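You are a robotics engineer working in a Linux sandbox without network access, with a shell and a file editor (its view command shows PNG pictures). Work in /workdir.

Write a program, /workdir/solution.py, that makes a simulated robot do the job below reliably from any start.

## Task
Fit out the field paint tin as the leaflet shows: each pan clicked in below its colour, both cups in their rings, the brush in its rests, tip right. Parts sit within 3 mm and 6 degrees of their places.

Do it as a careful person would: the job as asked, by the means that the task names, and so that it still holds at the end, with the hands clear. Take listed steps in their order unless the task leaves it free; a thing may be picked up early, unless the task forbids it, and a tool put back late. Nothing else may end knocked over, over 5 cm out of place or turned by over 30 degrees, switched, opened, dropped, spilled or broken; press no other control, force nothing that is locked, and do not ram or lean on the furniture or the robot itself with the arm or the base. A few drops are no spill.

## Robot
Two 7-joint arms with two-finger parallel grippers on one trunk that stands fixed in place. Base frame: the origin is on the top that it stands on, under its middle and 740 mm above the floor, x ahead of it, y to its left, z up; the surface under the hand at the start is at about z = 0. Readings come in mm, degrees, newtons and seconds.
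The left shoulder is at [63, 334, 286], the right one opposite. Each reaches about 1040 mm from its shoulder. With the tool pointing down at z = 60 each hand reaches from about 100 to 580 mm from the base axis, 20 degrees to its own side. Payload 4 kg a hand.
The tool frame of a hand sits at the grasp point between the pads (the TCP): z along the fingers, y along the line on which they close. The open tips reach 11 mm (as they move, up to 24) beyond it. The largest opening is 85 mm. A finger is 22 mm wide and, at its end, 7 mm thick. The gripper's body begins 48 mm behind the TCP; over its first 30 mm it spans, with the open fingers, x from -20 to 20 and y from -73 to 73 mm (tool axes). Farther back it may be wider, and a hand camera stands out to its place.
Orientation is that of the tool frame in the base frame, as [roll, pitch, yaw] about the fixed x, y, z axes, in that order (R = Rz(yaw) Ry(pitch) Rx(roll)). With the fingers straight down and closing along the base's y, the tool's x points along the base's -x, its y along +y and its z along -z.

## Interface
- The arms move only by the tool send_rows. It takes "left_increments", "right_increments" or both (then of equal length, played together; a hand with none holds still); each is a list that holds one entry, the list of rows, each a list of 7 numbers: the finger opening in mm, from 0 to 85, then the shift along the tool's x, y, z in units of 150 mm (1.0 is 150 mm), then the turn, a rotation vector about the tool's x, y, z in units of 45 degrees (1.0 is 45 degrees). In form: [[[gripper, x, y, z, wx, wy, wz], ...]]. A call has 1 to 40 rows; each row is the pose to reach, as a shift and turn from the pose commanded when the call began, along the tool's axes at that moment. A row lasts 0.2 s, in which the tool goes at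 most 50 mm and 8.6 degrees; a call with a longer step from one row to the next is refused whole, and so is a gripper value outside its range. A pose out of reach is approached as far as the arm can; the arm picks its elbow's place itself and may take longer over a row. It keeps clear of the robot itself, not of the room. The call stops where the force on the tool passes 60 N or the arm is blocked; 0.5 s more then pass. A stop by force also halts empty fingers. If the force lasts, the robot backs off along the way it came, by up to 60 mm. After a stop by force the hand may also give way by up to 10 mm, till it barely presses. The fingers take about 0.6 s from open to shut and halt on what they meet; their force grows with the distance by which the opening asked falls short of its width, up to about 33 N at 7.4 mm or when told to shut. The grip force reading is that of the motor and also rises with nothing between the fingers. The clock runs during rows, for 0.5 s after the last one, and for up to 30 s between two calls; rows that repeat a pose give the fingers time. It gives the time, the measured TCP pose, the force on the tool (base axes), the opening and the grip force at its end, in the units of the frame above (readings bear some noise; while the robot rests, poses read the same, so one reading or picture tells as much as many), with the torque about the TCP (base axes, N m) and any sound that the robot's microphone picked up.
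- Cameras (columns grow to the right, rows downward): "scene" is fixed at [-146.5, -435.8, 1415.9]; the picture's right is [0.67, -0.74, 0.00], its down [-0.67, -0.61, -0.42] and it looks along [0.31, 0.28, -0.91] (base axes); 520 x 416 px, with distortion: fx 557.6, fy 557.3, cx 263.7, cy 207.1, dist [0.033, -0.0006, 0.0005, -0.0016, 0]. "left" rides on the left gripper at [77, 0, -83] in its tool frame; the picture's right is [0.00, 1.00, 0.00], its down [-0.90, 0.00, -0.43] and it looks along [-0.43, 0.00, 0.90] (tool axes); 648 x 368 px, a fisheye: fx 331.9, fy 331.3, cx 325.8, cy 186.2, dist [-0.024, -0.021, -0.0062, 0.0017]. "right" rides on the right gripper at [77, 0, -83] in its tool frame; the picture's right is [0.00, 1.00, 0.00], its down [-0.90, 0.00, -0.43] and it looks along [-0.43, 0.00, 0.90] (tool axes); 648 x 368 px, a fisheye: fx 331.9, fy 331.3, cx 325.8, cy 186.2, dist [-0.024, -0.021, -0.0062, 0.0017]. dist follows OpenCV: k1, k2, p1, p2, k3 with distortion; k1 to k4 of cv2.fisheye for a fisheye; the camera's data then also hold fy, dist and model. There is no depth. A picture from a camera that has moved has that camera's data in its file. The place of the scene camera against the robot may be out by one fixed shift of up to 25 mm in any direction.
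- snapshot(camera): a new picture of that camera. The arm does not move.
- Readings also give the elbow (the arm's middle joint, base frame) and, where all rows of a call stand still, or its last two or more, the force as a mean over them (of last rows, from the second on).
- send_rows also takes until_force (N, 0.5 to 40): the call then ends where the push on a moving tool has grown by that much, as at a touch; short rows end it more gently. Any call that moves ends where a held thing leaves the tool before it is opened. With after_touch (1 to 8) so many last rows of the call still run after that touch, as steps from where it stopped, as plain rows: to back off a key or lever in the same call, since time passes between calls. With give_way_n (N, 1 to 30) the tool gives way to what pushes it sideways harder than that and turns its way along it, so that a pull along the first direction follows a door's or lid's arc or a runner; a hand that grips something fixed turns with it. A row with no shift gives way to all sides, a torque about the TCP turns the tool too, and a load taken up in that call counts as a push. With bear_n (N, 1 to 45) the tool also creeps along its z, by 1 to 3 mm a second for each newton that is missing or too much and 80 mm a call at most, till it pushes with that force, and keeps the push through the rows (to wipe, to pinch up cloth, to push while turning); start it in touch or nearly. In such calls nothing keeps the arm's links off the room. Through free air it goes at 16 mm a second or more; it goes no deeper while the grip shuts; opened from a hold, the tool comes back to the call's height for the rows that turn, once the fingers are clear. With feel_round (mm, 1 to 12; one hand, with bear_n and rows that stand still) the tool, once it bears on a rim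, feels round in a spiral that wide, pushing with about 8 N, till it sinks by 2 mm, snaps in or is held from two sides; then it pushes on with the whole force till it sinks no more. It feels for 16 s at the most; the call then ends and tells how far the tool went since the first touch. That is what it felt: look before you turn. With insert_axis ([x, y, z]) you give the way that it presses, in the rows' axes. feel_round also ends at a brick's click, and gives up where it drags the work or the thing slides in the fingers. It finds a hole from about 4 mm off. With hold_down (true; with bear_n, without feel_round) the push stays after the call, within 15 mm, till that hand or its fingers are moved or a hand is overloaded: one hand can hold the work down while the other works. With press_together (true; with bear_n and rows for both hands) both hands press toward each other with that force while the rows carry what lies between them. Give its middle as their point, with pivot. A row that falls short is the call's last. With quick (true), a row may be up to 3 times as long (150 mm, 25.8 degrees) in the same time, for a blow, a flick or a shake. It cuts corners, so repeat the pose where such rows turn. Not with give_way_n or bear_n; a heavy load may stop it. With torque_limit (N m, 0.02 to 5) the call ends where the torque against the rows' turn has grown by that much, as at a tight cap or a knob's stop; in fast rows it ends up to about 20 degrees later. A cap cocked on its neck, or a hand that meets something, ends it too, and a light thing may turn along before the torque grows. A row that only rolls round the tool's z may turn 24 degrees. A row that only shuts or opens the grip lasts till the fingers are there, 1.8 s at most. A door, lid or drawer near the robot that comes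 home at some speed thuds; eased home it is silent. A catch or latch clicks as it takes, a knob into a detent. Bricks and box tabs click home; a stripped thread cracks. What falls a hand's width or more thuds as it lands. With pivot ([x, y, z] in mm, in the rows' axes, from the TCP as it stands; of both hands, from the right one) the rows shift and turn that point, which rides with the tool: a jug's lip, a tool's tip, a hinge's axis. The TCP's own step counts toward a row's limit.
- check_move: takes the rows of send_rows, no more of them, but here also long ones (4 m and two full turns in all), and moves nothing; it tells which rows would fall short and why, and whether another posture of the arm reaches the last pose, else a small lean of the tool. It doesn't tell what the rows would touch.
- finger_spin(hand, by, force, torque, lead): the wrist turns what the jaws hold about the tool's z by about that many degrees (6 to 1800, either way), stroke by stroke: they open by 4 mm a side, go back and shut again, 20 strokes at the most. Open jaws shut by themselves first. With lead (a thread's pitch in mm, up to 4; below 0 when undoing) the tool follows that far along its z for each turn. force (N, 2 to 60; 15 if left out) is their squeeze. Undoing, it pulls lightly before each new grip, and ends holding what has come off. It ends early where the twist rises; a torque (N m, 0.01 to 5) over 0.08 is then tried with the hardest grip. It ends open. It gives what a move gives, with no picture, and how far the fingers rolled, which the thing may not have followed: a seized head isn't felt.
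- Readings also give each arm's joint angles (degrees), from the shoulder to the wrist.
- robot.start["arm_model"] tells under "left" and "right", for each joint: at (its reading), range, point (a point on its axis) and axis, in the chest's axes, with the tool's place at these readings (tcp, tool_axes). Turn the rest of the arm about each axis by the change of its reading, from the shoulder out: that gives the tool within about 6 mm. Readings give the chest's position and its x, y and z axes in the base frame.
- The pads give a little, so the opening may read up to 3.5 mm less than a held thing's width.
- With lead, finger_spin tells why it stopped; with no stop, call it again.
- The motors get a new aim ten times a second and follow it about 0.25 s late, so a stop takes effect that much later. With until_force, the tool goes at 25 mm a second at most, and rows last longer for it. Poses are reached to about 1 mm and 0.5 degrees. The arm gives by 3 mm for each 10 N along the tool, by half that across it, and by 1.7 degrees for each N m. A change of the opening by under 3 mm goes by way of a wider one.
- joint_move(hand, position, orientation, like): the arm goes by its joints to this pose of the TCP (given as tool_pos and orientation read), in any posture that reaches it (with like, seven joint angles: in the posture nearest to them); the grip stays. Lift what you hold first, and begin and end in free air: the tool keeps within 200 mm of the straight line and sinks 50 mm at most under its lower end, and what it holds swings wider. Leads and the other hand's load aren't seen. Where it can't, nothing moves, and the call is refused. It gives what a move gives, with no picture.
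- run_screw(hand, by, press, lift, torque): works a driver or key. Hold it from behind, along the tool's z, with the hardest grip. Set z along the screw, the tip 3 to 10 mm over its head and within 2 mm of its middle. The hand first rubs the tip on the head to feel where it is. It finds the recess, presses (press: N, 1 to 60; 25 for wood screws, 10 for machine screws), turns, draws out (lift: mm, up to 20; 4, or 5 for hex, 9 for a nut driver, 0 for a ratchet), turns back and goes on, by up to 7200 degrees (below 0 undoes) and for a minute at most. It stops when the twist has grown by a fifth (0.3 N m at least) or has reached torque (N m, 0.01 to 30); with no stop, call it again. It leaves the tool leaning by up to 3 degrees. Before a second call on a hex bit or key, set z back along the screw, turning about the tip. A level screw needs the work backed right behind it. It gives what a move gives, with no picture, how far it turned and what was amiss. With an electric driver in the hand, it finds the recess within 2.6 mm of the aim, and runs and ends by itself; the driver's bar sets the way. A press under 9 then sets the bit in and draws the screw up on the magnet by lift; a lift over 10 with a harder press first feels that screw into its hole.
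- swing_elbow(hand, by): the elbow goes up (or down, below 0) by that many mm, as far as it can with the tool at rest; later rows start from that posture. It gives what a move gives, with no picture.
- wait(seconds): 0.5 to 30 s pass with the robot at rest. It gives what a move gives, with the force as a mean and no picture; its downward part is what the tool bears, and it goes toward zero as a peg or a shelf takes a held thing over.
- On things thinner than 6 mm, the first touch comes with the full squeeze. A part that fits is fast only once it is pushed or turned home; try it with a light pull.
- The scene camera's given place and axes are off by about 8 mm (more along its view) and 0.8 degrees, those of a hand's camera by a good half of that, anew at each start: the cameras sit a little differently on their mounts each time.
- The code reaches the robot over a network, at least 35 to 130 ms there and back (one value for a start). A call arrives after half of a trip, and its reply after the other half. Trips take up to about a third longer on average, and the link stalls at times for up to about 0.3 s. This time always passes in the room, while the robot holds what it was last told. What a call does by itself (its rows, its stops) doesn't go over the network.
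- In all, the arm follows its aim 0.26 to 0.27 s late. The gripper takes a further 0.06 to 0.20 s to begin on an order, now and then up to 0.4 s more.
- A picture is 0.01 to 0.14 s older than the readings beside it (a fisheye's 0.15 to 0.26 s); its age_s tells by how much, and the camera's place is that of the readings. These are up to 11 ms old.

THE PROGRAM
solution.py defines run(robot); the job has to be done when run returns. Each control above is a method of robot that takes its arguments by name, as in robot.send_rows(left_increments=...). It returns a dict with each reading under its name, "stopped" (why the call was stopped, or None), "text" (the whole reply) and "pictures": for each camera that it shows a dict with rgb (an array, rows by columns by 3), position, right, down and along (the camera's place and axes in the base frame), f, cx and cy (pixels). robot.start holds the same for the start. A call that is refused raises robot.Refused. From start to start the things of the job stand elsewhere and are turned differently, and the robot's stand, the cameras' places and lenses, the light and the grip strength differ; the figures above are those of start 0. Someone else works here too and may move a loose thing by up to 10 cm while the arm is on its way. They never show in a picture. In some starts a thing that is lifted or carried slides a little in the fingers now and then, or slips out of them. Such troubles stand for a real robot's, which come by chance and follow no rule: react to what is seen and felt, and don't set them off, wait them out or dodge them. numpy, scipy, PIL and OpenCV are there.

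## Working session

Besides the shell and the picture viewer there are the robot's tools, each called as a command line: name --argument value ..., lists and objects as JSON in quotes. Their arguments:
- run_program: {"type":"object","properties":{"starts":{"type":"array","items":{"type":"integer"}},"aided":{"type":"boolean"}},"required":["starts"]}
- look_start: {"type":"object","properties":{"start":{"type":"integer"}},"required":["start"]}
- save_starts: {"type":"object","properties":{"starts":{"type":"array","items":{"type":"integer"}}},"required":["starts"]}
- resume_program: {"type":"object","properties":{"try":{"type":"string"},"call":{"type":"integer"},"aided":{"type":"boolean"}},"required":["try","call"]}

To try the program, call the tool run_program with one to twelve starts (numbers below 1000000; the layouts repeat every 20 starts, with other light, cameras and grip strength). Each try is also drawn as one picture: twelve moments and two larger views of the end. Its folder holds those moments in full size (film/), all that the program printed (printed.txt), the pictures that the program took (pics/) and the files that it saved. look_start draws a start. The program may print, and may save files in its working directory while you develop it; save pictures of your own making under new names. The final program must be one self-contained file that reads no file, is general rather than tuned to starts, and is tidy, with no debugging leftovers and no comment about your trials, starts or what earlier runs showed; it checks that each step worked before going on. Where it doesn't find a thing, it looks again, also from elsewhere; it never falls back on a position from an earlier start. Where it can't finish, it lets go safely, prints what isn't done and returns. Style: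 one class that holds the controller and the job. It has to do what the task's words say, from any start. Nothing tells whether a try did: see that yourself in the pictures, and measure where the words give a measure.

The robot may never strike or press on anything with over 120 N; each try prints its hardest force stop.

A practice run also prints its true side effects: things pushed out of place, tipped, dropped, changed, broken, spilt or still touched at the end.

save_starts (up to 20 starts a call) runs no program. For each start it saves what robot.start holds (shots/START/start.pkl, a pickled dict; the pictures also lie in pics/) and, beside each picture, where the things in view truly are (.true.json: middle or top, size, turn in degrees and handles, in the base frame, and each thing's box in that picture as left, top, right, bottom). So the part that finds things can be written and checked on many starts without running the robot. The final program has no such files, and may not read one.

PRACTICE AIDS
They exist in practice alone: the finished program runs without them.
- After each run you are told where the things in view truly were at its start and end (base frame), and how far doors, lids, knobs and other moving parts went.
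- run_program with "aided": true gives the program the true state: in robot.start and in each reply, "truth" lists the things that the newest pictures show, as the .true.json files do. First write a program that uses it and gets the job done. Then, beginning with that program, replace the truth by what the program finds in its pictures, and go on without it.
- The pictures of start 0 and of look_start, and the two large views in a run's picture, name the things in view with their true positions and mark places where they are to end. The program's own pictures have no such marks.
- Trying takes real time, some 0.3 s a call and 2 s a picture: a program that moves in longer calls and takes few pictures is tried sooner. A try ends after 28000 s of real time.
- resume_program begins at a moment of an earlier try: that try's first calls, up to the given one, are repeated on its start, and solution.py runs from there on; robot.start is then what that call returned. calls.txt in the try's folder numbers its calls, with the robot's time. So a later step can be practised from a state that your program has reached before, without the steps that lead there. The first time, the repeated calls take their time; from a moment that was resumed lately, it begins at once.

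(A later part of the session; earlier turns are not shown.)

```bash
cd /workdir; cat src/40_find.py src/50_know.py
```

```text
    # ------------------------------------------------------------------ finding parts

    def seated(self):
        return [place.part for place in self.places if place.part]

    def loose(self, kind):
        return [part for part in self.parts
                if part.kind == kind and all(part is not other for other in self.seated())]

    def missing(self, kind):
        return COUNT[kind] - sum(part.kind == kind for part in self.parts)

    def draw_relief(self):
        """Map the heights of the fixtures and the seated pans, a cell a mm."""
        half = HALF["pan"][[1, 0, 2]]
        blocks = FIXTURES + [np.column_stack([place.point - half, place.point + half]).ravel()
                             for place in self.places if place.part and place.kind == "pan"]
        self.relief = np.zeros((1400, 1400), np.float32)
        for *ranges, _, top in sorted(blocks, key=lambda block: block[5]):
            x0, x1, y0, y1 = np.clip(np.round(ranges).astype(int) + 700, 0, 1400)
            self.relief[x0:x1, y0:y1] = top

    def floor(self, points):
        """The height of the relief under points."""
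        cells = np.clip((points - self.tin[:3, 3]) @ self.tin[:3, :2] + 700, 0, 1399).astype(int)
        return self.relief[cells[..., 0], cells[..., 1]] + self.tin[2, 3]

    def unhidden(self, picture, points):
        """Which points the relief doesn't hide from a picture."""
        steps = points + unit(self.camera(picture)[:3, 3] - points) * np.reshape((3, 7, 14, 28), (4, 1, 1))
        return (steps[..., 2] > self.floor(steps) - 1).all(0)

    def shows(self, picture, point):
        """How large a mm at a point is in the picture, or 0 where the picture doesn't show it."""
        eye = self.camera(picture)[:3, 3]
        pixels = self.project(picture, point + np.array([0 * X, 8 * X, -8 * X, 8 * Y, -8 * Y]))
        if sample(picture.seen, pixels).min() < 0.99 or not self.in_sight(eye, point, picture.robot):
            return 0.0
        return picture.focus[0] / np.linalg.norm(point - eye) * max(0.0, unit(eye - point)[2]) ** 0.5

    def best_views(self, pictures, point):
        sizes = [self.shows(picture, point) for picture in pictures]
        return [pictures[k] for k in np.argsort(sizes)[::-1][:3] if sizes[k] > 0.6]

    def spots(self, picture):
        """Points where something small is darker or whiter than its ground."""
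        area, height = (-260, 218, -540, 540), 22
        view = self.top_view(picture, picture.whiteness, self.tin, area, height)
        seen = self.top_view(picture, picture.seen, self.tin, area, height) > 0.99
        wide, narrow = np.ones((47, 47), np.uint8), np.ones((6, 6), np.uint8)
        dark, white = (cv2.morphologyEx(cv2.morphologyEx(view, hat, wide), cv2.MORPH_OPEN, narrow)
                       for hat in (cv2.MORPH_BLACKHAT, cv2.MORPH_TOPHAT))
        steps = cv2.morphologyEx(view, cv2.MORPH_GRADIENT, np.ones((3, 3)))
        sharp = cv2.blur(np.minimum(steps, 0.2), (29, 29)) > 0.03
        contrast = cv2.GaussianBlur(np.maximum(dark, white) * seen, (0, 0), 4)
        peaks = (contrast >= cv2.dilate(contrast, np.ones((21, 21)))) & (contrast > 0.1) & sharp
        found = []
        for row, column in np.argwhere(peaks):
            x, y = area[0] + row, area[2] + column
            point = apply(self.tin, (x, y, height))
            size = self.shows(picture, point)
            if size > 0.7:
                found.append(Record(picture=picture, point=point, rank=size * min(contrast[row, column], 0.3),
                                    in_tin=-68 < x < 184 and abs(y) < 135 or abs(x) < 28 and abs(y) < 192))
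        return found

    @staticmethod
    def edge_maps(picture):
        """For 16 ways to the whiter side, then for either side: is an edge near? Padded all round."""
        if picture.slopes is None:
            down, right = np.gradient(picture.whiteness)
            steepest, maps = np.hypot(right, down), []
            for angle in np.arange(16) * np.pi / 8:
                slope = right * np.cos(angle) + down * np.sin(angle)
                edge = np.float32(np.clip((slope - 0.012) / 0.04, 0, 1) * (slope > 0.85 * steepest))
                maps.append(cv2.blur(cv2.dilate(edge, np.ones((3, 3))), (4, 4)))
            maps += [np.maximum(maps[k], maps[k - 8]) for k in range(8)]
            picture.slopes = np.pad(np.int8(100 * (np.array(maps) - 0.4) * picture.seen),
                                    ((0, 0), (200, 200), (200, 200)))
        return picture.slopes

    def rough_scores(self, kind, poses, shifts, picture):
        """The evidence in a picture for each pose under each level shift."""
        maps = self.edge_maps(picture)
        _, pixels, normals, weights, sure = self.expected_edges(kind, poses, picture)
        ways = np.round(np.arctan2(normals[..., 1], normals[..., 0]) * 8 / np.pi).astype(int) % 16
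        strides = np.array([1, maps.shape[2]])
        cells = np.clip(np.round(pixels), -100, np.array(picture.seen.shape[::-1]) + 99).astype(int) + 200
        index = np.where(sure, ways, 16 + ways % 8) * maps[0].size + cells @ strides
        ahead, behind = (self.project(picture, poses[:, None, :3, 3] + way * np.array([X, Y])) for way in (5, -5))
        moves = np.clip(np.round(shifts @ (ahead - behind) / 10), -99, 99).astype(int) @ strides
        return np.array([maps.take(move[:, None] + row[weight > 0.02]) @ weight[weight > 0.02]
                         for move, row, weight in zip(moves, index, weights)]) / 100

    def colours_at(self, picture, points):
        """The white-balanced colours of those points that a picture shows."""
        pixels = self.project(picture, points)
        seen = (sample(picture.seen, pixels) > 0.99) & self.unhidden(picture, points)
        return sample(picture.rgb, pixels)[seen] / self.white[picture.hand]

    def face_colours(self, frame, picture):
        """For each face of a pan, the paint's first: its area in the picture and its colours."""
        eye, faces = self.camera(picture)[:3, 3], []
        for axis, sign in ((2, 1), (2, -1), (0, 1), (0, -1), (1, 1), (1, -1)):
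            half = HALF["pan"] * (np.arange(3) != axis)
            middle = (HALF["pan"] - half) * sign
            points = apply(frame, middle + box_points(0.65 * half, 5))
            colours, sight = self.colours_at(picture, points), eye - apply(frame, middle)
            area = 4 * half[half > 0].prod() * max(0, sign * frame[:3, axis] @ unit(sight))
            faces.append((area * picture.focus[0] ** 2 / (sight @ sight) * len(colours) / len(points), colours))
        return faces

    def colour_evidence(self, kind, frame, picture):
        """Paint and the brush's handle have to be coloured, and the rest of a pan white."""
        faces = self.face_colours(frame, picture) if kind == "pan" else []
        if kind == "brush":
            handle = self.colours_at(picture, apply(frame, np.arange(-65, 25, 3.0)[:, None] * X + 2 * Z))
            faces = [(40 * len(handle), handle)]
        evidence = 0.0
        for k, (area, colours) in enumerate(faces):
            if area > 0:
                coloured = np.clip((np.ptp(colours, axis=1) / (colours.max(1) + 10) - 0.17) / 0.12, 0, 1).mean()
                evidence += min(area, 1500) / 150 * (1.5 * coloured - 1 if k == 0 else -0.5 * coloured)
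        return evidence

    def judge(self, kind, guess, pictures, spans=(5, 3, 2, 2)):
        """Fit a part that lies about as guessed and weigh the evidence for it."""
        flat = np.abs(guess[2, :3]).max() > np.cos(np.radians(3))
        spread = (6, 6, 0.4, 0.5, 0.5, 10) if flat else (6, 6, 4, 10, 10, 10)
        frame = self.fit(kind, guess, pictures, np.diag(spread) ** 2, spans)
        if kind == "brush":
            across = unit(np.cross(Z, frame[:3, 0]))
            frame[:3, 1:3] = np.column_stack([across, np.cross(frame[:3, 0], across)])
        evidence, share = self.agreement(kind, frame, pictures)
        evidence += sum(self.colour_evidence(kind, frame, picture) for picture in pictures)
        if kind == "pan":
            points = spheres_at(apply(frame, box_points(HALF[kind], 3)))
            gap = self.box_clearance(points, self.boxes(parts=self.seated()))
            evidence -= 0.1 * abs(evidence) * np.clip(abs(gap) - 2, 0, 3)
        return Record(kind=kind, pose=frame, evidence=evidence * (1 if flat else 0.85), share=share, flat=flat,
                      pictures=list(pictures), examined=False)

    def search(self, kind, leaning, point, pictures, radius=12):
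        """Fits of a part, lying flat or leaning, on the first picture's line of sight to a point."""
        levels = np.unique(self.floor(point + box_points(np.array([26, 26, 0]), 2.5)).round(1))
        levels = levels[levels < 45][:-1 if leaning and kind != "brush" else None]
        if kind == "brush":
            levels, radius = np.unique(np.append(levels[:3], STAND_TOP + self.tin[2, 3])), 4
        if not len(levels):
            return []
        shifts = np.mgrid[-radius:radius + 1:2, -radius:radius + 1:2].reshape(2, -1).T
        poses = np.concatenate([shifted(self.stances[kind, leaning], level * Z) for level in levels])
        poses[:, :2, 3] += self.at_height(pictures[0], self.project(pictures[0], point), poses[:, 2, 3])[:, :2]
        scores = sum(self.rough_scores(kind, poses, shifts, picture) for picture in pictures)
        tried, fits = [], []
        for k in np.argsort(-scores.max(1)):
            stance = np.append(poses[k, 2, :3], poses[k, 2, 3] / 20)
            ahead = poses[k, :3, 0 if kind == "brush" else 2]
            if len(fits) == 6 or scores[k].max() < max(1.5, 0.5 * scores.max()):
                break
            if all(np.abs(stance - other).max() > 0.1 or ahead @ way < 0 for other, way in tried):
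                tried.append((stance, ahead))
                fits.append(self.judge(kind, shifted(poses[k], np.append(shifts[scores[k].argmax()], 0)), pictures))
        return fits

    def part_clearance(self, part, points):
        return self.box_clearance(spheres_at(points), (np.linalg.inv([part.pose]), HALF[part.kind][None]))

    def covers(self, part, spot):
        """Whether a spot's line of sight passes through a part or close by."""
        way = unit(self.camera(spot.picture)[:3, 3] - spot.point)
        return self.part_clearance(part, spot.point + np.arange(-60, 60, 3.0)[:, None] * way) < 7

    def plausible(self, part):
        """Whether a fit is good enough to be a part, in a place that no known part takes up."""
        points = apply(part.pose, box_points(0.8 * HALF[part.kind], 4))
        return part.share > 0.65 and part.evidence > 6 \
            and all(self.part_clearance(other, points) > -3 for other in self.parts)

    def detect(self, pictures, in_tin=True):
        """Add the missing parts that these pictures show: the plain cases first, then the best rest."""
        spots = [spot for picture in pictures for spot in self.spots(picture) if in_tin or not spot.in_tin]
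        distinct, doubtful = [], []
        for spot in sorted(spots, key=lambda spot: -spot.rank):
            if sum(np.linalg.norm(spot.point - other.point) < 12 for other in distinct) < 2:
                others = [picture for picture in pictures if picture is not spot.picture]
                spot.views = [spot.picture] + self.best_views(others, spot.point)[:2]
                distinct.append(spot)
        for leaning, kind in product((False, True), ("cup", "brush", "pan")):
            for spot in distinct:
                if self.missing(kind) and not any(self.covers(part, spot) for part in self.parts):
                    fits = filter(self.plausible, self.search(kind, leaning, spot.point, spot.views))
                    best = max(fits, key=lambda part: part.evidence, default=None)
                    if best:
                        plain = best.share > 0.8 and best.evidence > 15
                        trace("  fit", kind, best.pose[:3, 3].round(), best.pose[2, :3].round(2), len(best.pictures), round(best.evidence, 1), round(best.share, 2), plain)
                        (self.parts if plain else doubtful).append(best)
        for part in sorted(doubtful, key=lambda part: -part.evidence * part.share ** 2):
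            if self.missing(part.kind) and self.plausible(part):
                self.parts.append(part)
        for picture in pictures:
            picture.slopes = None

    def read_chart(self, pictures):
        """Take a camera's white from the inside of the tin, and the bays' colours from the chart."""
        hand = pictures[0].hand

        def colours(middle, half):
            points = apply(self.tin, middle + box_points(np.array(half), 3))
            return np.vstack([self.colours_at(picture, points) for picture in pictures])

        self.white[hand] = np.ones(3, np.float32)
        whites = np.vstack([colours(middle, (15, 110, 0)) for middle in ((-28, 0, TIN_FLOOR), (155, 0, CHART[2]))])
        whites = whites[(whites.max(1) < 248) & (whites.min(1) > 90)]
        if len(whites) > 20:
            white = np.median(whites / whites.max(1, keepdims=True), 0)
            self.white[hand] = np.float32(white / white.mean())
        for place in self.places[:COUNT["pan"]]:
            place.swatch = tint(np.median(colours(CHART + (-13, place.point[1], 0), (6, 6, 0)), 0))

    # ------------------------------------------------------------------ keeping track

    def first_sight(self):
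        """Find the tin roughly: in the first pictures, else from high over the table."""
        for hand in HANDS[::-1]:
            if self.tin is None and hand in self.state["pictures"]:
                self.tin = self.find_chart(self.picture(hand, self.state["pictures"][hand]))
        for x, y in product((280, 380, 200), (-130, 60, -320)):
            hand = "left" if y > 0 else "right"
            if self.tin is None and self.travel(hand, pose((x, y, 290), pointing_down(0, 15))):
                self.tin = self.find_chart(self.snapshot(hand))
        if self.tin is None:
            raise GivingUp("the tin was not found")
        self.tin = self.levelled(self.tin @ pose(CHART), CHART[2]) @ pose(-CHART)

    def calibrate(self, hand):
        """Learn how a hand's camera sits from views of the chart, and return these views."""
        for farther in (0, 25, 50):
            pictures = []
            for yaw, lean, reach in ((0, 25, 250), (0, 0, 170), (45, 50, 175), (90, 0, 160)):
                yaw *= -SIDE[hand]
                pictures.append(self.look(hand, apply(self.tin, CHART), reach + farther,
                                          pointing_down(yaw, lean) @ SIGHT, yaw))
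            pictures = list(filter(None, pictures))
            if len(pictures) > 2 and self.solve_mount(pictures):
                self.read_chart(pictures)
                return list(map(self.prepare, pictures))
        raise GivingUp(f"the {hand} camera doesn't show the chart as it should")

    def survey(self, hand, points):
        return [picture for x, y in points
                for picture in self.look_at(apply(self.tin, (x, SIDE[hand] * y, 15)), 240)]

    def get_ready(self):
        """Find the tin, calibrate both cameras and find the parts."""
        self.first_sight()
        for hand in HANDS[::-1]:
            self.park(hand)
        surveyed, tins = [], []
        for hand in HANDS[::-1]:
            pictures = self.calibrate(hand)
            surveyed += self.survey(hand, SURVEY)
            own = [picture for picture in surveyed if picture.hand == hand]
            tins.append(self.fit_mount(self.tin, pictures + own, (4, 3, 2, 2)))
            trace("tin", hand, tins[-1][:3, 3].round(2), round(heading(tins[-1][:3, 0]), 2), self.mount[hand].round(2))
        middle = np.mean(tins, 0)
        self.tin = self.levelled(middle, middle[2, 3])
        self.detect(surveyed, in_tin=False)

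    def forget(self, part):
        self.parts = [other for other in self.parts if other is not part]
        self.last_seen = part.pose[:3, 3].copy()
        for place in self.places:
            if place.part is part:
                place.part = None
                self.draw_relief()

    def confirm(self, part, picture):
        """Refit a part in a new picture. If it has gone, look for it in that picture instead."""
        pictures = [picture] + ([] if part.flat else part.pictures[:2])
        seen = self.judge(part.kind, part.pose, pictures, (8, 5, 3, 2, 2))
        evidence, share = self.agreement(part.kind, seen.pose, [picture])
        evidence += self.colour_evidence(part.kind, seen.pose, picture)
        trace("confirm", part.kind, (seen.pose - part.pose)[:3, 3].round(1), round(angle_between(seen.pose, part.pose), 1), round(evidence, 1), round(share, 2))
        if share > 0.7 and evidence > 2:
            part.pose, part.pictures = seen.pose, pictures
            return True
        self.forget(part)
        self.detect([picture], in_tin=False)
        return False

    def examine(self, part):
        """Settle how a part lies, from close views of both its sides."""
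        point, azimuth = part.pose[:3, 3], heading(part.pose[:3, 2])
        pictures = self.look_at(point, 150, [slanted(azimuth + way, 32) for way in (0, 180)])
        pictures = self.best_views(pictures, point) or pictures
        self.forget(part)
        fits = [fit for leaning in (False, True) if pictures
                for fit in self.search(part.kind, leaning, point, pictures, radius=6)]
        best = max(filter(self.plausible, fits), key=lambda fit: fit.evidence, default=None)
        trace("examine", [(f.pose[:3, 3].round().tolist(), f.pose[2, :3].round(1).tolist(), round(f.evidence), round(f.share, 2)) for f in sorted(fits, key=lambda fit: -fit.evidence)[:4]])
        if best:
            best.examined = True
            self.parts.append(best)
        else:
            self.detect(pictures)

    def review(self, pictures):
        """Forget the loose parts that aren't where these pictures should show them; find the missing."""
        for part in [part for kind in COUNT for part in self.loose(kind)]:
            views = [view for view in pictures if self.shows(view, part.pose[:3, 3]) > 1.1]
            if views and self.judge(part.kind, part.pose, views).share < 0.6:
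                trace("gone", part.kind, part.pose[:3, 3].round())
                self.forget(part)
        self.detect(pictures)

    def hunt(self, kind):
        """Look for a missing part: where one was last seen, then all over, then farther out."""
        before = self.missing(kind)
        if self.last_seen is not None:
            point, self.last_seen = np.append(self.last_seen[:2], 25), None
            self.review(self.look_at(point, 200, [slanted(azimuth, 22) for azimuth in (0, 120, 240)]))
        for points in (SURVEY, WIDER_SURVEY):
            for hand in HANDS:
                if self.missing(kind) >= before:
                    self.review(self.survey(hand, points))
        return self.missing(kind) < before

    def paint_costs(self, part, bays):
        """How unlike a pan's paint is to each bay's swatch; paint that doesn't face up counts less."""
        area, colours = max((self.face_colours(part.pose, picture)[0] for picture in part.pictures),
                            key=lambda face: face[0], default=(0, None))
        if area < 100:
            return np.zeros(len(bays))
        hue, chroma = tint(np.median(colours, 0))
        hues, chromas = np.array([bay.swatch for bay in bays]).T
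        costs = (wrapped(hue - hues) / 7) ** 2 + (np.log(chroma / chromas / 0.8) / 0.3) ** 2
        return np.minimum(costs, 60) * (1 if part.pose[2, 2] > 0.6 else 0.25)

    def part_for(self, place):
        """The known loose part that belongs in a place: a pan by its colour, else the nearest."""
        parts = self.loose(place.kind)
        empty = [other for other in self.places if other.kind == place.kind and not other.part]
        if not parts:
            return None
        if place.kind == "pan":
            costs = [self.paint_costs(part, empty) for part in parts]
        else:
            costs = [[np.sum((apply(self.tin, other.point) - part.pose[:3, 3]) ** 2) for other in empty]
                     for part in parts]
        return next((parts[row] for row, column in zip(*linear_sum_assignment(costs))
                     if empty[column] is place), None)
```

```bash
cd /workdir; cat src/60_plan.py src/70_job.py src/rec.py src/run_rec.py src/trace.py build.sh dev/rl.py dev/ev.py dev/ed.py
```

```text
    # ------------------------------------------------------------------ planning grips
    #
    # A plan takes a part either straight to its place (`turns` is None) or to a free spot on the
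    # board, where it is left that many quarter turns from upright.

    def approach(self, tool, opening):
        """The way in to a gripping pose: from carrying height down, then along the fingers."""
        near = tool @ pose(-26 * Z)
        return self.raised(near, opening), near, tool

    def can_work(self, hand, tool, openings, boxes, margin):
        """Whether a hand can come in to a pose, move its fingers between two openings, and rise."""
        hover, near, _ = self.approach(tool, openings[0])
        way = [hover, near, (near + tool) / 2, shifted(tool, 12 * Z), shifted(tool, 30 * Z)]
        return all(self.hand_clearance(hand, tool, opening, boxes) > margin for opening in openings) \
            and self.hand_clearance(hand, way, openings[0], boxes) > margin \
            and all(self.posture(hand, stop) is not None for stop in (tool, hover))

    @staticmethod
    def awkwardness(hand, axes):
        """A cost for leaning the tool and for turning it from the hand's easy yaw."""
        yaw = heading((axes[1, 1], -axes[0, 1]))
        return 0.25 * lean_of(axes) + abs(wrapped(yaw + 60 * SIDE[hand])) / 10

    def grips(self, part, axes, depths, offsets, boxes):
        """Plans to grip a part with these tool axes, given in its frame; the firmest and freest first."""
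        width, plans = 2 * extent(part.kind, axes[:, 1]), []
        for depth, offset in product(depths, offsets):
            tool = pose(GRIP_POINT[part.kind] + axes @ (offset, 0, depth - tip_reach(width)), axes)
            shut, wide, narrow = (self.box_clearance(self.placed(self.finger_points(width + spare), part.pose @ tool),
                                                     boxes) for spare in (0, 14, 7))
            for spare, gap in ((14, min(shut, wide)), (7, min(shut, narrow))):
                if gap > 1:
                    plans.append(Record(part=part, tool=part.pose @ tool, grip=np.linalg.inv(tool), width=width,
                                        opening=width + spare, margin=min(gap, 3) - 0.5,
                                        cost=abs(offset) - 2 * depth + 14 - spare + 15 * max(0, 3.5 - gap)))
        return sorted(plans, key=lambda plan: plan.cost)

    def seating_grips(self, part, boxes):
        """Grips from above, or nearly, in which an upright part can be seated."""
        for closing, angle in product(closings(part.kind), (0, 5, -5, 10, -10, 15, -15)):
            axes = closing @ pointing_down(0, angle)
            if part.kind != "pan" or abs(axes[1, 1]) > 0.5:
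                for plan in self.grips(part, axes, [SEATING_DEPTH[part.kind] - 0.11 * lean_of(axes)], [0], boxes)[:1]:
                    plan.cost, plan.stance = plan.cost + 0.8 * lean_of(axes), np.eye(4)
                    yield plan

    def turning_grips(self, part, turns, boxes):
        """Grips in which a part can be set down so many quarter turns from upright."""
        for closing, angle in product(closings(part.kind), range(-180, 180, 15)):
            axes = closing @ pointing_down(0, angle)
            world, sideways = part.pose[:3, :3] @ axes, np.cross(axes[:, 1], Z)
            if lean_of(world) > 66 or abs(axes[2, 1]) > 0.01 or part.kind == "brush" and abs(angle) > 30 \
                    or abs(world[2, 1]) > (0.7 if part.kind == "pan" else 0.3):
                continue
            for up in ([Z], [sideways, -sideways], [-Z])[turns]:
                height = extent(part.kind, up)
                stance = pose(height * Z, np.array([np.cross(axes[:, 1], up), axes[:, 1], up]))
                lean = lean_of(stance[:3, :3] @ axes)
                if lean < 66:
                    plans = self.grips(part, axes, DEPTHS[part.kind], OFFSETS[part.kind], boxes)
                    for plan in islice((plan for plan in plans
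                                        if self.lowest(stance @ np.linalg.inv(plan.grip), plan.width) > 2.5), 2):
                        plan.cost, plan.stance = plan.cost + 2 * height + 0.25 * lean, stance
                        yield plan

    def pickable(self, part, turns, boxes):
        """The plans, each with a hand, whose grip that hand can take; the best first."""
        grips = self.seating_grips(part, boxes) if turns is None else self.turning_grips(part, turns, boxes)
        plans = [Record(hand=hand, turns=turns, rank=plan.cost + cost + self.awkwardness(hand, plan.tool), **vars(plan))
                 for plan, (cost, hand) in product(grips, zip((0, 30), self.hands_for(part.pose[:3, 3])))]
        return (plan for plan in sorted(plans, key=lambda plan: plan.rank)
                if self.can_work(plan.hand, plan.tool, (plan.opening, plan.width), boxes, plan.margin))

    def free_spots(self, hand, part, boxes):
        """Roomy spots on the board, those handiest for a hand first."""
        x, y = np.mgrid[BOARD[0] + 25:BOARD[1] - 24:20, BOARD[2] + 30:BOARD[3] - 29:20].reshape(2, -1)
        points = apply(self.tin, np.column_stack([x, y, np.full(len(x), BOARD_TOP)]))
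        above_board = [column[2:] for column in boxes]
        rooms = np.array([self.box_clearance(spheres_at([point + 8 * Z]), above_board) for point in points])
        reaches = np.linalg.norm((points - self.arms[hand].shoulder)[:, :2], axis=1)
        costs = np.abs(reaches - 360) / 6 + np.linalg.norm(points - part.pose[:3, 3], axis=1) / 20 \
            - np.minimum(rooms, 65) + 30 * (y * SIDE[hand] < 0)
        spots = []
        for k in np.argsort(costs):
            if rooms[k] > 32 and all(np.linalg.norm(points[k] - spot) > 45 for spot in spots):
                spots.append(points[k])
        return spots[:8]

    def targets(self, plan, place, boxes):
        """The poses, in the place or on the board, in which a plan's grip can leave its part."""
        hand, kind, release = plan.hand, plan.part.kind, (plan.width + 8, plan.width)
        if plan.turns is None:
            spots, yaws, margin = [apply(self.tin, place.point)], PLACE_YAWS[kind], 1
        else:
            spots, yaws, margin = self.free_spots(hand, plan.part, boxes), range(0, 360, 30), 2
        for spot in spots:
            targets = [pose(spot, self.tin[:3, :3] @ turn(Z, yaw)) @ plan.stance for yaw in yaws]
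            for target in sorted(targets, key=lambda target: self.awkwardness(hand, target @ np.linalg.inv(plan.grip))):
                outline = spheres_at(apply(target, box_points(HALF[kind], 8)) + 4 * Z)
                if (plan.turns is None or self.box_clearance(outline, boxes) > 0) \
                        and self.can_work(hand, target @ np.linalg.inv(plan.grip), release, boxes, margin):
                    yield target

    def leads_on(self, part, turns, place, boxes):
        """Whether a part so many turns from upright could be taken a step further from its pose."""
        if turns:
            return any(self.pickable(part, turns - 1, boxes))
        return any(True for plan in self.pickable(part, None, boxes) for _ in self.targets(plan, place, boxes))

    def plan(self, part, place, failed):
        """How to take a part to its place or a step toward it, but not as in the failed plans."""
        boxes, dead_ends = self.boxes(part), []
        most = 0 if part.pose[2, 2] > 0.95 or part.kind == "brush" else 1 if part.pose[2, 2] > -0.3 else 2
        for turns in [None] * upright(part.pose) + list(range(most + 1)):
            for plan in self.pickable(part, turns, boxes):
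                hand, load = plan.hand, Record(part=part, grip=plan.grip)
                if any(hand == other.hand and alike(plan.tool, other.tool) for other in failed):
                    continue
                for plan.target in self.targets(plan, place, boxes):
                    if len(dead_ends) > 40 or any(alike(plan.target, other) for other in dead_ends):
                        continue
                    if turns is not None and not self.leads_on(Record(kind=part.kind, pose=plan.target), turns, place, boxes):
                        dead_ends.append(plan.target)
                        continue
                    lifted, over = (self.raised(tool, plan.width, load)
                                    for tool in (plan.tool, plan.target @ np.linalg.inv(plan.grip)))
                    hover = self.approach(plan.tool, plan.opening)[0]
                    if self.route(hand, self.aim[hand], self.angles(hand), hover, plan.opening) \
                            and self.route(hand, lifted, self.posture(hand, lifted), over, plan.width, load):
                        return plan
                    break
        return None

    # ------------------------------------------------------------------ handling parts

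    def holding(self, hand):
        """Whether a hand still has its load. One that has slipped out is missing from here on."""
        load = self.held[hand]
        if load and self.state[hand + "_opening"] < 5:
            print(f"A {load.part.kind} slipped out of the {hand} hand.")
            load.part.pose = self.measured(hand) @ load.grip
            self.forget(load.part)
            self.held[hand] = None
            self.slide(hand, self.raised(self.aim[hand], 0), until_force=10)
        return self.held[hand] is not None

    def let_go(self, hand, opening):
        """Ease off, open the fingers and withdraw along them."""
        if np.linalg.norm(self.state[hand + "_force"]) > 3:
            self.slide(hand, pose(self.measured(hand)[:3, 3], self.aim[hand][:3, :3]))
        load, self.held[hand] = self.held[hand], None
        if load:
            load.part.pose = self.measured(hand) @ load.grip
        self.set_fingers(hand, opening)
        hover, near, _ = self.approach(self.aim[hand], opening)
        if lean_of(hover) > 3:
            self.slide(hand, near, step=10)
        self.slide(hand, hover, step=12)

    def pick(self, plan, place):
        """Check on a part from above, grip it and lift it; True if the hand has it."""
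        hand, part = plan.hand, plan.part
        self.set_fingers(hand, plan.opening)
        if not self.travel(hand, self.approach(plan.tool, plan.opening)[0]):
            return False
        if not self.confirm(part, self.snapshot(hand)) or plan.turns is None and self.part_for(place) is not part:
            return False
        tool = part.pose @ np.linalg.inv(plan.grip)
        if not self.can_work(hand, tool, (plan.opening, plan.width), self.boxes(part), plan.margin - 1.5):
            return False
        if all(self.slide(hand, stop, step=5, until_force=8) for stop in self.approach(tool, plan.opening)[1:]) \
                and abs(self.set_fingers(hand, 0) - plan.width + 1) < 3.5:
            grip = np.linalg.inv(self.measured(hand)) @ part.pose
            self.held[hand] = Record(part=part, grip=pose(grip[:3, 3] * (1, 0, 1), plan.grip[:3, :3]))
            lifted = self.slide(hand, self.raised(self.aim[hand], plan.width, self.held[hand]), step=5, until_force=15)
            if not self.holding(hand) or lifted:
                return self.holding(hand)
        trace("pick failed", self.state["stopped"], self.state[hand + "_opening"])
        self.let_go(hand, plan.opening)
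        self.forget(part)
        self.review([self.snapshot(hand)])
        return False

    def carry(self, hand, target):
        """Carry the load to over a pose; True if it is there and still held."""
        load = self.held[hand]
        over = self.raised(target @ np.linalg.inv(load.grip), self.state[hand + "_opening"], load)
        arrived = self.travel(hand, over)
        return self.holding(hand) and arrived

    def set_down(self, plan, target):
        """Set the load down on the board; where there is no way to that pose, right below the hand."""
        hand = plan.hand
        arrived = target is not None and self.carry(hand, target)
        if not self.holding(hand):
            return
        load = self.held[hand]
        if arrived:
            goal = target @ np.linalg.inv(load.grip)
        else:
            goal = shifted(self.aim[hand], -self.lowest(self.aim[hand], plan.width, load) * Z)
        if self.slide(hand, shifted(goal, 8 * Z), step=5, until_force=5):
            self.slide(hand, shifted(goal, -1.5 * Z), step=1.5, until_force=4)
        if self.holding(hand):
            part = load.part
            self.let_go(hand, plan.width + 8)
            if arrived:
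                part.pose, part.flat, part.examined = target, True, True
            part.pictures = []
            self.confirm(part, self.snapshot(hand))

    def measure_grip(self, hand, picture):
        """Find how the load sits in the fingers, in which it may have slid; True if it is seen."""
        load, tool = self.held[hand], picture.tool
        kind, axes = load.part.kind, np.kron(np.eye(2), tool[:3, :3])
        spread = axes @ np.diag((3, 0.3, 2, 0.5, 8, 0.7)) ** 2 @ axes.T
        best = (0, None)
        for shift, sink, angle in product((0, -6, 6), (0, 5), (0, -20, 20)):
            guess = tool @ pose((shift, 0, sink)) @ nudged(load.grip, (0, 0, 0, 0, angle, 0))[0]
            frame = self.fit(kind, guess, [picture], spread, (10, 6, 4, 3, 2, 2))
            share = self.agreement(kind, frame, [picture])[1]
            best = max(best, (share, frame), key=lambda entry: entry[0])
            if share > 0.85:
                break
        if best[1] is not None: trace("grip", round(best[0], 2), ((np.linalg.inv(tool) @ best[1]) - load.grip)[:3, 3].round(2), Rotation.from_matrix(tool[:3, :3].T @ best[1][:3, :3] @ load.grip[:3, :3].T).as_rotvec(degrees=True).round(1))
        if best[0] > 0.6:
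            load.grip = np.linalg.inv(tool) @ best[1]
        return best[0] > 0.6

    def track_tin(self, picture):
        """The tin's pose as a picture shows it: it may shift a little between its cleats."""
        tin = self.fit("tin", self.tin, [picture], np.diag((1, 1, 0.05, 0.02, 0.02, 0.2)) ** 2)
        evidence, share = self.agreement("tin", tin, [picture])
        trace("tin", (tin - self.tin)[:3, 3].round(2), round(angle_between(tin, self.tin), 2), round(evidence, 1), round(share, 2))
        return tin if share > 0.7 and evidence > 10 else self.tin

    def press_in(self, hand, place, target):
        """Lower the load into its place and press it home; True if it sits there."""
        load = self.held[hand]
        goal = target @ np.linalg.inv(load.grip)
        depth = place.rim - place.point[2] + HALF[place.kind][2]

        def home():
            height = (self.measured(hand) @ load.grip - target)[2, 3]
            trace("press", place.name, round(height, 2), (self.measured(hand) - goal)[:2, 3].round(2), self.state[hand + "_force"], self.state["stopped"], "snap" in self.state["text"], [line for line in self.state["text"].split("\n") if not line.startswith(("left", "right", "chest", "time", "stopped"))])
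            return self.holding(hand) and (height < 1.5 or height < 3 and "snap" in self.state["text"])

        if not self.slide(hand, shifted(goal, (depth + 3) * Z), step=5, until_force=6):
            return False
        self.slide(hand, shifted(goal, -3.5 * Z), step=1.5, rest=1, until_force=16)
        if home() or not self.holding(hand):
            return self.holding(hand)
        self.slide(hand, pose(self.measured(hand)[:3, 3], goal[:3, :3]))
        self.slide(hand, self.aim[hand], rest=1, bear_n=12, feel_round=3)
        return home()

    def seat(self, plan, place):
        """Take the load to its place and seat it. If that fails, it is set down on the board."""
        hand, load = plan.hand, self.held[plan.hand]
        for _ in range(2):
            if not self.carry(hand, plan.target):
                break
            picture = self.snapshot(hand)
            if not self.holding(hand) or not self.measure_grip(hand, picture):
                break
            target = self.track_tin(picture) @ np.linalg.inv(self.tin) @ plan.target
            if not self.can_work(hand, target @ np.linalg.inv(load.grip), (plan.width + 8, plan.width),
                                 self.boxes(load.part), 0.5):
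                break
            if self.press_in(hand, place, target):
                self.let_go(hand, plan.width + 8)
                place.part, load.part.pose = load.part, target
                self.draw_relief()
                return
            if not self.holding(hand):
                break
            self.slide(hand, self.raised(self.aim[hand], plan.width, load), step=5)
        if self.holding(hand):
            load.grip, plan.turns, plan.stance = plan.grip, 0, pose(HALF[place.kind][2] * Z)
            self.set_down(plan, next(self.targets(plan, place, self.boxes(load.part)), None))

    # ------------------------------------------------------------------ the job

    def fill(self, place):
        """Get the right part into a place, turning it up and looking for it again as needed."""
        failed, hunts = [], 0
        for _ in range(16):
            if place.part:
                return
            part = self.part_for(place)
            if part is None:
                hunts += 1
                if hunts > 5 or not self.hunt(place.kind):
                    return
            elif not part.examined and not (part.flat and upright(part.pose) and part.share > 0.8):
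                self.examine(part)
            else:
                plan = self.plan(part, place, failed)
                if plan is None:
                    trace("no plan", place.name, part.pose.round(2))
                    if part.examined:
                        return
                    self.examine(part)
                    continue
                trace("plan", place.name, self.state["time_s"], plan.hand, plan.turns, part.pose[:3, 3].round(1), part.pose[2, :3].round(2), "tool z", plan.tool[:3, 2].round(2), "cost", round(plan.rank), plan.opening, plan.target[:3, 3].round(), plan.target[2, :3].round(1))
                if not self.pick(plan, place):
                    failed.append(plan)
                elif plan.turns is None:
                    self.seat(plan, place)
                else:
                    self.set_down(plan, plan.target)

    def inspect(self):
        """Look the tin over, and give up those places in which the part doesn't sit as it should."""
        pictures = self.look_at(apply(self.tin, 10 * X + 30 * Z), 215, [slanted(0, 25), slanted(180, 20)])
        for place in self.places:
            if place.part and len(pictures) == 2:
                part = place.part
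                frame = self.fit(part.kind, part.pose, pictures, np.diag((3, 3, 3, 4, 4, 4)) ** 2)
                share = self.agreement(part.kind, frame, pictures)[1]
                trace("inspect", place.name, (frame - part.pose)[:3, 3].round(1), round(angle_between(frame, part.pose), 1), round(share, 2))

    def run(self):
        try:
            self.get_ready()
            for place in self.places:
                self.fill(place)
            self.inspect()
        except (GivingUp, self.robot.Refused) as reason:
            print(f"Stopped: {reason}.")
        if self.working:
            self.park(self.working)
        undone = [place.name for place in self.places if not place.part]
        print("Not in place: " + ", ".join(undone) + "." if undone else "The tin is fitted out.")


class Recorder:
    def __init__(self, robot):
        import pickle
        self._robot, self.Refused, self.start = robot, robot.Refused, robot.start
        self._file = open('log.pkl', 'wb')
        self._save('start', {}, robot.start)

    def _save(self, name, args, reply):
        import pickle
        if isinstance(reply, dict) and reply.get('pictures'):
            reply = dict(reply, pictures={k: dict(v, rgb=cv2.imencode('.png', v['rgb'])[1]) for k, v in reply['pictures'].items()})
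        pickle.dump((name, args, reply), self._file); self._file.flush()

    def note(self, *what):
        self._save('note', what, None)

    def __getattr__(self, name):
        def call(**args):
            try:
                reply = getattr(self._robot, name)(**args)
            except self.Refused as e:
                self._save(name, args, 'REFUSED ' + str(e)); raise
            self._save(name, args, reply)
            return reply
        return call


def run(robot):
    np.set_printoptions(suppress=True, linewidth=200, legacy="1.25")
    PaintTinJob(Recorder(robot)).run()


def trace(*what):
    print(*what)
#!/bin/sh
cd /workdir/src; cat [0-9][0-9]_*.py trace.py "$@" > ../solution.py
import pickle,cv2,numpy as np,glob,sys
sys.path.insert(0,'/workdir/dev')
from fake import load,Refused
from mont import mont
np.set_printoptions(precision=2,suppress=True,linewidth=170)
def read(run):
    if isinstance(run,int): run=sorted(glob.glob(f'/workdir/runs/*_start{run}'))[-1]
    out=[];f=open(run+'/log.pkl','rb')
    while True:
        try: n,a,r=pickle.load(f)
        except EOFError: break
        if isinstance(r,dict) and r.get('pictures'):
            for v in r['pictures'].values(): v['rgb']=cv2.imdecode(v['rgb'],1)
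        out.append((n,a,r))
    return out
class Stub:
    Refused=Refused
    def __init__(s,start): s.start=start
def shots(m,run):
    """job and list of picture records with .tag and .truth"""
    L=read(run); j=m.PaintTinJob(Stub(L[0][2])); P=[]; tag='start'
    for h in ('left','right'):
        p=j.picture(h,L[0][2]['pictures'][h]); p.tag='start'; p.truth=L[0][2].get('truth'); p.call=0; P.append(p)
    k=0
    for n,a,r in L[1:]:
        if n=='note': tag=a[0]; continue
        k+=1
        if not isinstance(r,dict): continue
        if 'left_tool_pos' in r: j.state=r; j.waiting={h:j.angles(h) for h in m.HANDS}
        if n=='snapshot' and a['camera']!='scene':
            p=j.picture(a['camera'],r['pictures'][a['camera']]); p.tag=tag; p.truth=r.get('truth'); p.call=k; P.append(p)
    return j,P
def u8(p): return p.rgb.astype(np.uint8)
if __name__=='__main__':
    m=load(); ims=[];lab=[]
    for s in sys.argv[4:]:
        j,P=shots(m,int(s))
        for i,p in enumerate(P):
            if sys.argv[1] in p.tag: ims.append(u8(p)); lab.append(f'{s} {i} {p.hand} {p.tag}')
    mont(ims,'/workdir/view/a.png',int(sys.argv[2]),float(sys.argv[3]),lab)
from rl import *
def truth_parts(T):
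    return [t for t in T if any(k in t['name'] for k in ('paint pan','cup','brush'))]
def compare(m,p,T):
    ts=[t for t in truth_parts(T) if p.kind in t['name'].replace('paint','')]
    if not ts: return None,'FALSE'
    t=min(ts,key=lambda t:np.linalg.norm(t['centre']-p.pose[:3,3])); d=p.pose[:3,3]-t['centre']
    tilt=np.degrees(np.arccos(np.clip(p.pose[2,2],-1,1)))
    bad=np.abs(d).max()>2 or (p.kind!='brush' and abs(tilt-t['tilt'])>6)
    return t,'%s %s d=%s tilt %d/%d head(x %d y %d z %d)/%d'%('BAD' if bad else 'ok ',t['name'],d.round(1),tilt,t['tilt'],*[m.heading(p.pose[:3,k]) for k in range(3)],t['yaw'])
def setup(m,s):
    j,P=shots(m,s)
    for h in ('left','right'):
        C=[j.prepare(p) for p in P if p.tag=='cal' and p.hand==h]
        if len(C)==6: C=[C[i] for i in (0,3,1,4,5)]
        C=C[:4]; assert j.solve_mount(C); j.read_chart(C)
        j.tin=j.fit_mount(j.tin,C+[j.prepare(p) for p in P if p.tag=='survey' and p.hand==h],(4,3,2,2))
    for p in P: j.prepare(p)
    return j,P
def draw(j,p,parts):
    im=cv2.resize(u8(p),None,fx=2,fy=2,interpolation=cv2.INTER_CUBIC)
    for q in parts:
        _,px,_,w,_=j.expected_edges(q.kind,q.pose[None],p)
        for u in px[0][w[0]>.02]: cv2.circle(im,tuple((u*2+.5).round().astype(int).tolist()),1,(255,0,255),-1)
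    return im
def sub(path, old, new, count=1):
    path='/workdir/src/'+path
    s=open(path).read(); assert old in s, (path, old); open(path,'w').write(s.replace(old,new,count))
def between(path, start, end, new):
    path='/workdir/src/'+path
    s=open(path).read(); i=s.index(start); k=s.index(end,i) if end else len(s); open(path,'w').write(s[:i]+new+s[k:])
```

```bash
cd /workdir; wc runs/008_start112/printed.txt; cut -c1-260 runs/008_start112/printed.txt | head -120
```

```text
  325  4491 21363 runs/008_start112/printed.txt
tin right [ 305.07 -130.      0.01] -0.03 [-2.61 -0.67 -4.58 -0.29 -0.08 -0.75]
tin left [ 304.86 -129.64    0.4 ] 0.06 [-0.91 -0.14 -3.68 -0.19 -0.41  0.  ]
  fit cup [405.  99.  35.] [-0. -0.  1.] 1 20.4 0.93 True
  fit cup [ 460. -400.   35.] [0. 0. 1.] 2 34.2 0.94 True
  fit brush [ 349. -355.   30.] [-0.  0.  1.] 3 45.9 0.84 True
  fit pan [271. 214.  25.] [ 0. -0.  1.] 3 62.4 0.97 True
  fit pan [ 380. -430.   25.] [-0. -0.  1.] 2 43.4 0.96 True
  fit pan [390. 180.  25.] [ 0. -0.  1.] 2 38.4 0.97 True
  fit pan [223. 115.  25.] [-0. -0.  1.] 3 63.7 0.97 True
  fit pan [ 259. -507.   25.] [-0. -0.  1.] 2 35.5 0.97 True
  fit pan [ 310. -430.   25.] [-0. -0.  1.] 2 38.6 0.92 True
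  fit pan [320. 180.  25.] [-0. -0.  1.] 2 44.5 0.94 True
  fit pan [330.  90.  25.] [-0.  0.  1.] 3 48.1 0.89 True
  fit pan [424.  25.  25.] [-0. -0.  1.] 3 48.4 0.96 True
plan pan 1 125.9 left None [320.3 180.2  25.1] [-0. -0.  1.] tool z [ 0. -0. -1.] cost 4 50.0 [321. -26.  29.] [0. 0. 1.]
confirm pan [ 0.2  0.1 -0. ] 0.1 32.3 0.98
grip 0.54 [-3.92 -0.1   4.38] [ 0.  -4.3 -0.2]
confirm pan [ 0.6  0.3 -0. ] 0.1 32.1 0.98
plan pan 1 167.5 left None [465.5 220.5  25.2] [0. 0. 1.] tool z [-0.  0. -1.] cost 2 50.0 [321. -26.  29.] [0. 0. 1.]
confirm pan [ 0.1 -0.1  0. ] 0.1 32.0 0.98
grip 0.53 [-0.7   0.16  1.65] [ 0.1 -2.5 -0.3]
confirm pan [-0.3  0.8 -0. ] 0.2 32.3 0.98
plan pan 1 192.9 left None [464.6 221.   25.2] [ 0. -0.  1.] tool z [-0.  0. -1.] cost 2 50.0 [321. -26.  29.] [0. 0. 1.]
confirm pan [0.  0.1 0. ] 0.4 31.8 0.98
grip 0.5 [-2.94 -0.05  2.8 ] [ 0.  -3.1 -0.1]
confirm pan [ 0.3 -0.2  0. ] 0.1 31.6 0.98
plan pan 1 218.6 left None [465.2 220.1  25.2] [-0.  0.  1.] tool z [ 0. -0. -1.] cost 2 50.0 [321. -26.  29.] [0. 0. 1.]
confirm pan [ 0.1 -0.5  0. ] 0.1 31.5 0.97
grip 0.62 [-1.14  0.15  1.02] [ 0.1 -3.  -0.2]
tin [-0.13 -0.05  0.  ] 0.0 29.7 0.98
press pan 1 -0.99 [-0.43 -0.77] [-0.4, 1.6, 5.2] None True ['head pan, tilt: [-18.9, 59.2]', 'heard: snap']
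plan pan 2 242.1 right None [ 259.2 -506.8   25.2] [-0. -0.  1.] tool z [ 0. -0. -1.] cost 3 50.0 [321. -52.  29.] [0. 0. 1.]
confirm pan [ 0.1 -0.8 -0. ] 0.5 26.6 0.89
grip 0.67 [-1.8  -0.39  4.87] [-0.1  0.7 -0. ]
tin [-0.53  0.2  -0.02] 0.08 74.0 0.99
press pan 2 -1.87 [0.42 0.04] [1.1, 2.0, 2.3] None True ['head pan, tilt: [-18.9, 59.2]', 'heard: snap']
plan pan 3 284.7 left None [271.2 214.1  25. ] [ 0. -0.  1.] tool z [-0.09  0.01 -1.  ] cost 13 50.00000000000001 [321. -78.  29.] [0. 0. 1.]
confirm pan [-0.   0.2  0.1] 0.2 31.3 0.98
grip 0.53 [-1.21  0.29  3.05] [ 0.1 -6.  -0. ]
confirm pan [ 1.1 -0.5  0. ] 0.2 31.9 0.98
plan pan 3 339.2 left None [306.  179.7  25.2] [-0.  0.  1.] tool z [ 0. -0. -1.] cost 2 50.0 [321. -78.  29.] [0. 0. 1.]
confirm pan [ 0.1 -0.1 -0. ] 0.0 32.1 0.98
grip 0.51 [-2.23 -0.01  2.87] [ 0.1 -3.2 -0.1]
confirm pan [ 0.5  0.2 -0.1] 0.2 31.8 0.98
plan pan 3 363.6 left None [305.4 180.4  25.2] [0. 0. 1.] tool z [-0.  0. -1.] cost 2 50.0 [321. -78.  29.] [0. 0. 1.]
confirm pan [0.3 0.1 0. ] 0.1 32.2 0.98
grip 0.59 [-2.86 -0.01  2.84] [ 0. -5. -0.]
confirm pan [0.2 0.1 0.1] 0.2 31.6 0.97
plan pan 3 387.7 left None [305.1 180.3  25.3] [-0. -0.  1.] tool z [ 0. -0. -1.] cost 2 50.0 [321. -78.  29.] [0. 0. 1.]
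confirm pan [-0.1  0.1  0.1] 0.4 31.8 0.98
grip 0.53 [-0.67  0.29  2.74] [ 0.1 -1.2 -0.1]
confirm pan [0.9 0.  0. ] 0.4 31.2 0.97
plan pan 3 411.7 left None [305.8 180.2  25.2] [-0. -0.  1.] tool z [ 0. -0. -1.] cost 2 50.0 [321. -78.  29.] [0. 0. 1.]
confirm pan [-0.1 -0.2 -0. ] 0.3 32.1 0.98
grip 0.59 [-4.54 -0.06  5.45] [-0.  -6.6 -0.1]
confirm pan [ 1.1 -0.   0. ] 0.2 32.0 0.98
plan pan 3 436.4 left None [306.  180.1  25.2] [-0. -0.  1.] tool z [ 0. -0. -1.] cost 2 50.0 [321. -78.  29.] [0. 0. 1.]
confirm pan [-0.1  0.   0. ] 0.0 32.1 0.98
grip 0.52 [-0.49  0.29  2.55] [ 0.1 -1.5 -0. ]
confirm pan [ 0.7 -0.8 -0. ] 0.4 30.8 0.98
plan pan 3 460.4 left None [305.6 179.4  25.2] [-0.  0.  1.] tool z [ 0. -0. -1.] cost 2 50.0 [321. -78.  29.] [0. 0. 1.]
confirm pan [0.  0.2 0. ] 0.1 31.5 0.97
grip 0.54 [-4.97 -0.02  5.59] [ 0.  -4.9 -0.3]
confirm pan [ 1.7 -0.5  0. ] 0.3 31.6 0.98
plan pan 3 485.4 left None [306.6 179.7  25.2] [-0.  0.  1.] tool z [ 0. -0. -1.] cost 2 50.0 [321. -78.  29.] [0. 0. 1.]
confirm pan [-0.   0.1  0.1] 0.2 31.6 0.98
grip 0.59 [-1.39  0.24  1.24] [ 0.1 -3.3  0. ]
confirm pan [-0.2 -0.1 -0. ] 0.0 32.2 0.98
plan pan 3 509.7 left None [304.7 180.1  25.2] [0. 0. 1.] tool z [-0.  0. -1.] cost 2 50.0 [321. -78.  29.] [0. 0. 1.]
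confirm pan [ 0. -0.  0.] 0.1 31.9 0.98
grip 0.52 [-2.87  0.09  3.94] [ 0.1 -4.3 -0.1]
confirm pan [0.7 0.3 0. ] 0.1 32.0 0.98
plan pan 3 533.8 left None [305.6 180.5  25.2] [-0. -0.  1.] tool z [ 0. -0. -1.] cost 2 50.0 [321. -78.  29.] [0. 0. 1.]
confirm pan [-0.  -0.1 -0. ] 0.0 31.8 0.98
grip 0.52 [-3.11  0.08  3.73] [ 0.1 -3.9 -0.1]
confirm pan [ 0.9 -0.6  0. ] 0.2 31.6 0.98
plan pan 3 557.7 left None [305.8 179.6  25.2] [-0.  0.  1.] tool z [ 0. -0. -1.] cost 2 50.0 [321. -78.  29.] [0. 0. 1.]
confirm pan [-0.   0.2 -0. ] 0.1 32.1 0.98
grip 0.54 [-0.82  0.07  0.17] [ 0.  -1.5 -0.1]
confirm pan [ 0.4 -0.9 -0. ] 0.1 31.7 0.98
plan pan 3 581.5 left None [305.3 179.3  25.2] [-0. -0.  1.] tool z [ 0. -0. -1.] cost 2 50.0 [321. -78.  29.] [0. 0. 1.]
confirm pan [-0.   0.1 -0.1] 0.0 31.9 0.98
grip 0.52 [-0.09  0.22  2.69] [ 0.1 -0.8 -0.1]
confirm pan [ 0.  -0.1  0. ] 0.2 31.5 0.98
plan pan 3 605.0 left None [304.9 180.   25.2] [-0.  0.  1.] tool z [ 0. -0. -1.] cost 2 50.0 [321. -78.  29.] [0. 0. 1.]
confirm pan [-0.3  0.5 -0. ] 0.1 31.3 0.98
grip 0.51 [-3.93 -0.13  4.37] [-0.1 -3.8  0.1]
travel stopped stopped (left hand): the held thing left the tool; the commanded pose is now the measured one 0.377264029264817
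A pan slipped out of the left hand.
  fit pan [317. 154.  25.] [-0.  0.  1.] 3 78.0 0.98 True
plan pan 3 641.7 left None [317.2 154.1  25. ] [-0.  0.  1.] tool z [ 0. -0. -1.] cost 2 50.0 [321. -78.  29.] [0. 0. 1.]
confirm pan [ 0.2 -0.1  0. ] 0.1 32.0 0.98
grip 0.53 [-2.34 -0.13  3.23] [ 0.  -3.6 -0.1]
confirm pan [0.3 0.4 0. ] 0.1 31.6 0.98
plan pan 3 667.9 left None [305.2 160.5  25.2] [-0. -0.  1.] tool z [ 0. -0. -1.] cost 2 50.0 [321. -78.  29.] [0. 0. 1.]
confirm pan [ 0.   0.2 -0. ] 0.1 31.5 0.98
grip 0.52 [-1.05  0.03  1.26] [ 0.  -3.3 -0.2]
confirm pan [ 0.  -0.6  0. ] 0.1 31.7 0.98
plan pan 4 691.5 left None [390.3 180.1  25.1] [ 0. -0.  1.] tool z [ 0.  0. -1.] cost 6 50.0 [ 321. -104.   29.] [0. 0. 1.]
confirm pan [0.2 0.4 0. ] 0.2 31.5 0.98
grip 0.54 [-2.21  0.24  1.13] [ 0.1 -3.2 -0.1]
confirm pan [-0.1 -0.1 -0. ] 0.1 32.0 0.98
plan pan 4 719.2 left None [404.8 220.1  25.2] [0. 0. 1.] tool z [-0.  0. -1.] cost 2 50.0 [ 321. -104.   29.] [0. 0. 1.]
confirm pan [ 0.1 -0.1  0. ] 0.1 31.8 0.98
grip 0.52 [-0.58  0.28  2.79] [ 0.1 -1.9 -0. ]
confirm pan [ 1.1  0.1 -0. ] 0.4 31.6 0.98
plan pan 4 743.4 left None [406.  220.3  25.2] [-0.  0.  1.] tool z [ 0. -0. -1.] cost 2 50.0 [ 321. -104.   29.] [0. 0. 1.]
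confirm pan [-0.1 -0.1  0.1] 0.2 31.6 0.97
grip 0.5 [-0.58  0.    0.97] [ 0.  -3.2 -0. ]
confirm pan [ 0.4  0.5 -0. ] 0.1 31.8 0.98
plan pan 4 768.8 left None [405.3 220.7  25.2] [0. 0. 1.] tool z [-0.  0. -1.] cost 2 50.0 [ 321. -104.   29.] [0. 0. 1.]
confirm pan [-0.2 -0.  -0. ] 0.3 32.2 0.98
grip 0.6 [-0.58  0.06  0.03] [-0.  -2.1  0.1]
confirm pan [ 0.7 -0.5  0.1] 0.2 31.9 0.98
plan pan 4 794.3 left None [405.6 219.7  25.3] [-0.  0.  1.] tool z [ 0. -0. -1.] cost 2 50.0 [ 321. -104.   29.] [0. 0. 1.]
confirm pan [-0.2 -0.1 -0. ] 0.1 31.7 0.97
grip 0.52 [-2.46  0.18  4.28] [ 0.1 -2.6 -0.2]
confirm pan [0.3 0.4 0. ] 0.2 31.5 0.97
plan pan 4 819.1 left None [405.2 220.6  25.2] [-0.  0.  1.] tool z [ 0. -0. -1.] cost 2 50.0 [ 321. -104.   29.] [0. 0. 1.]
confirm pan [0.  0.4 0. ] 0.3 31.7 0.98
```

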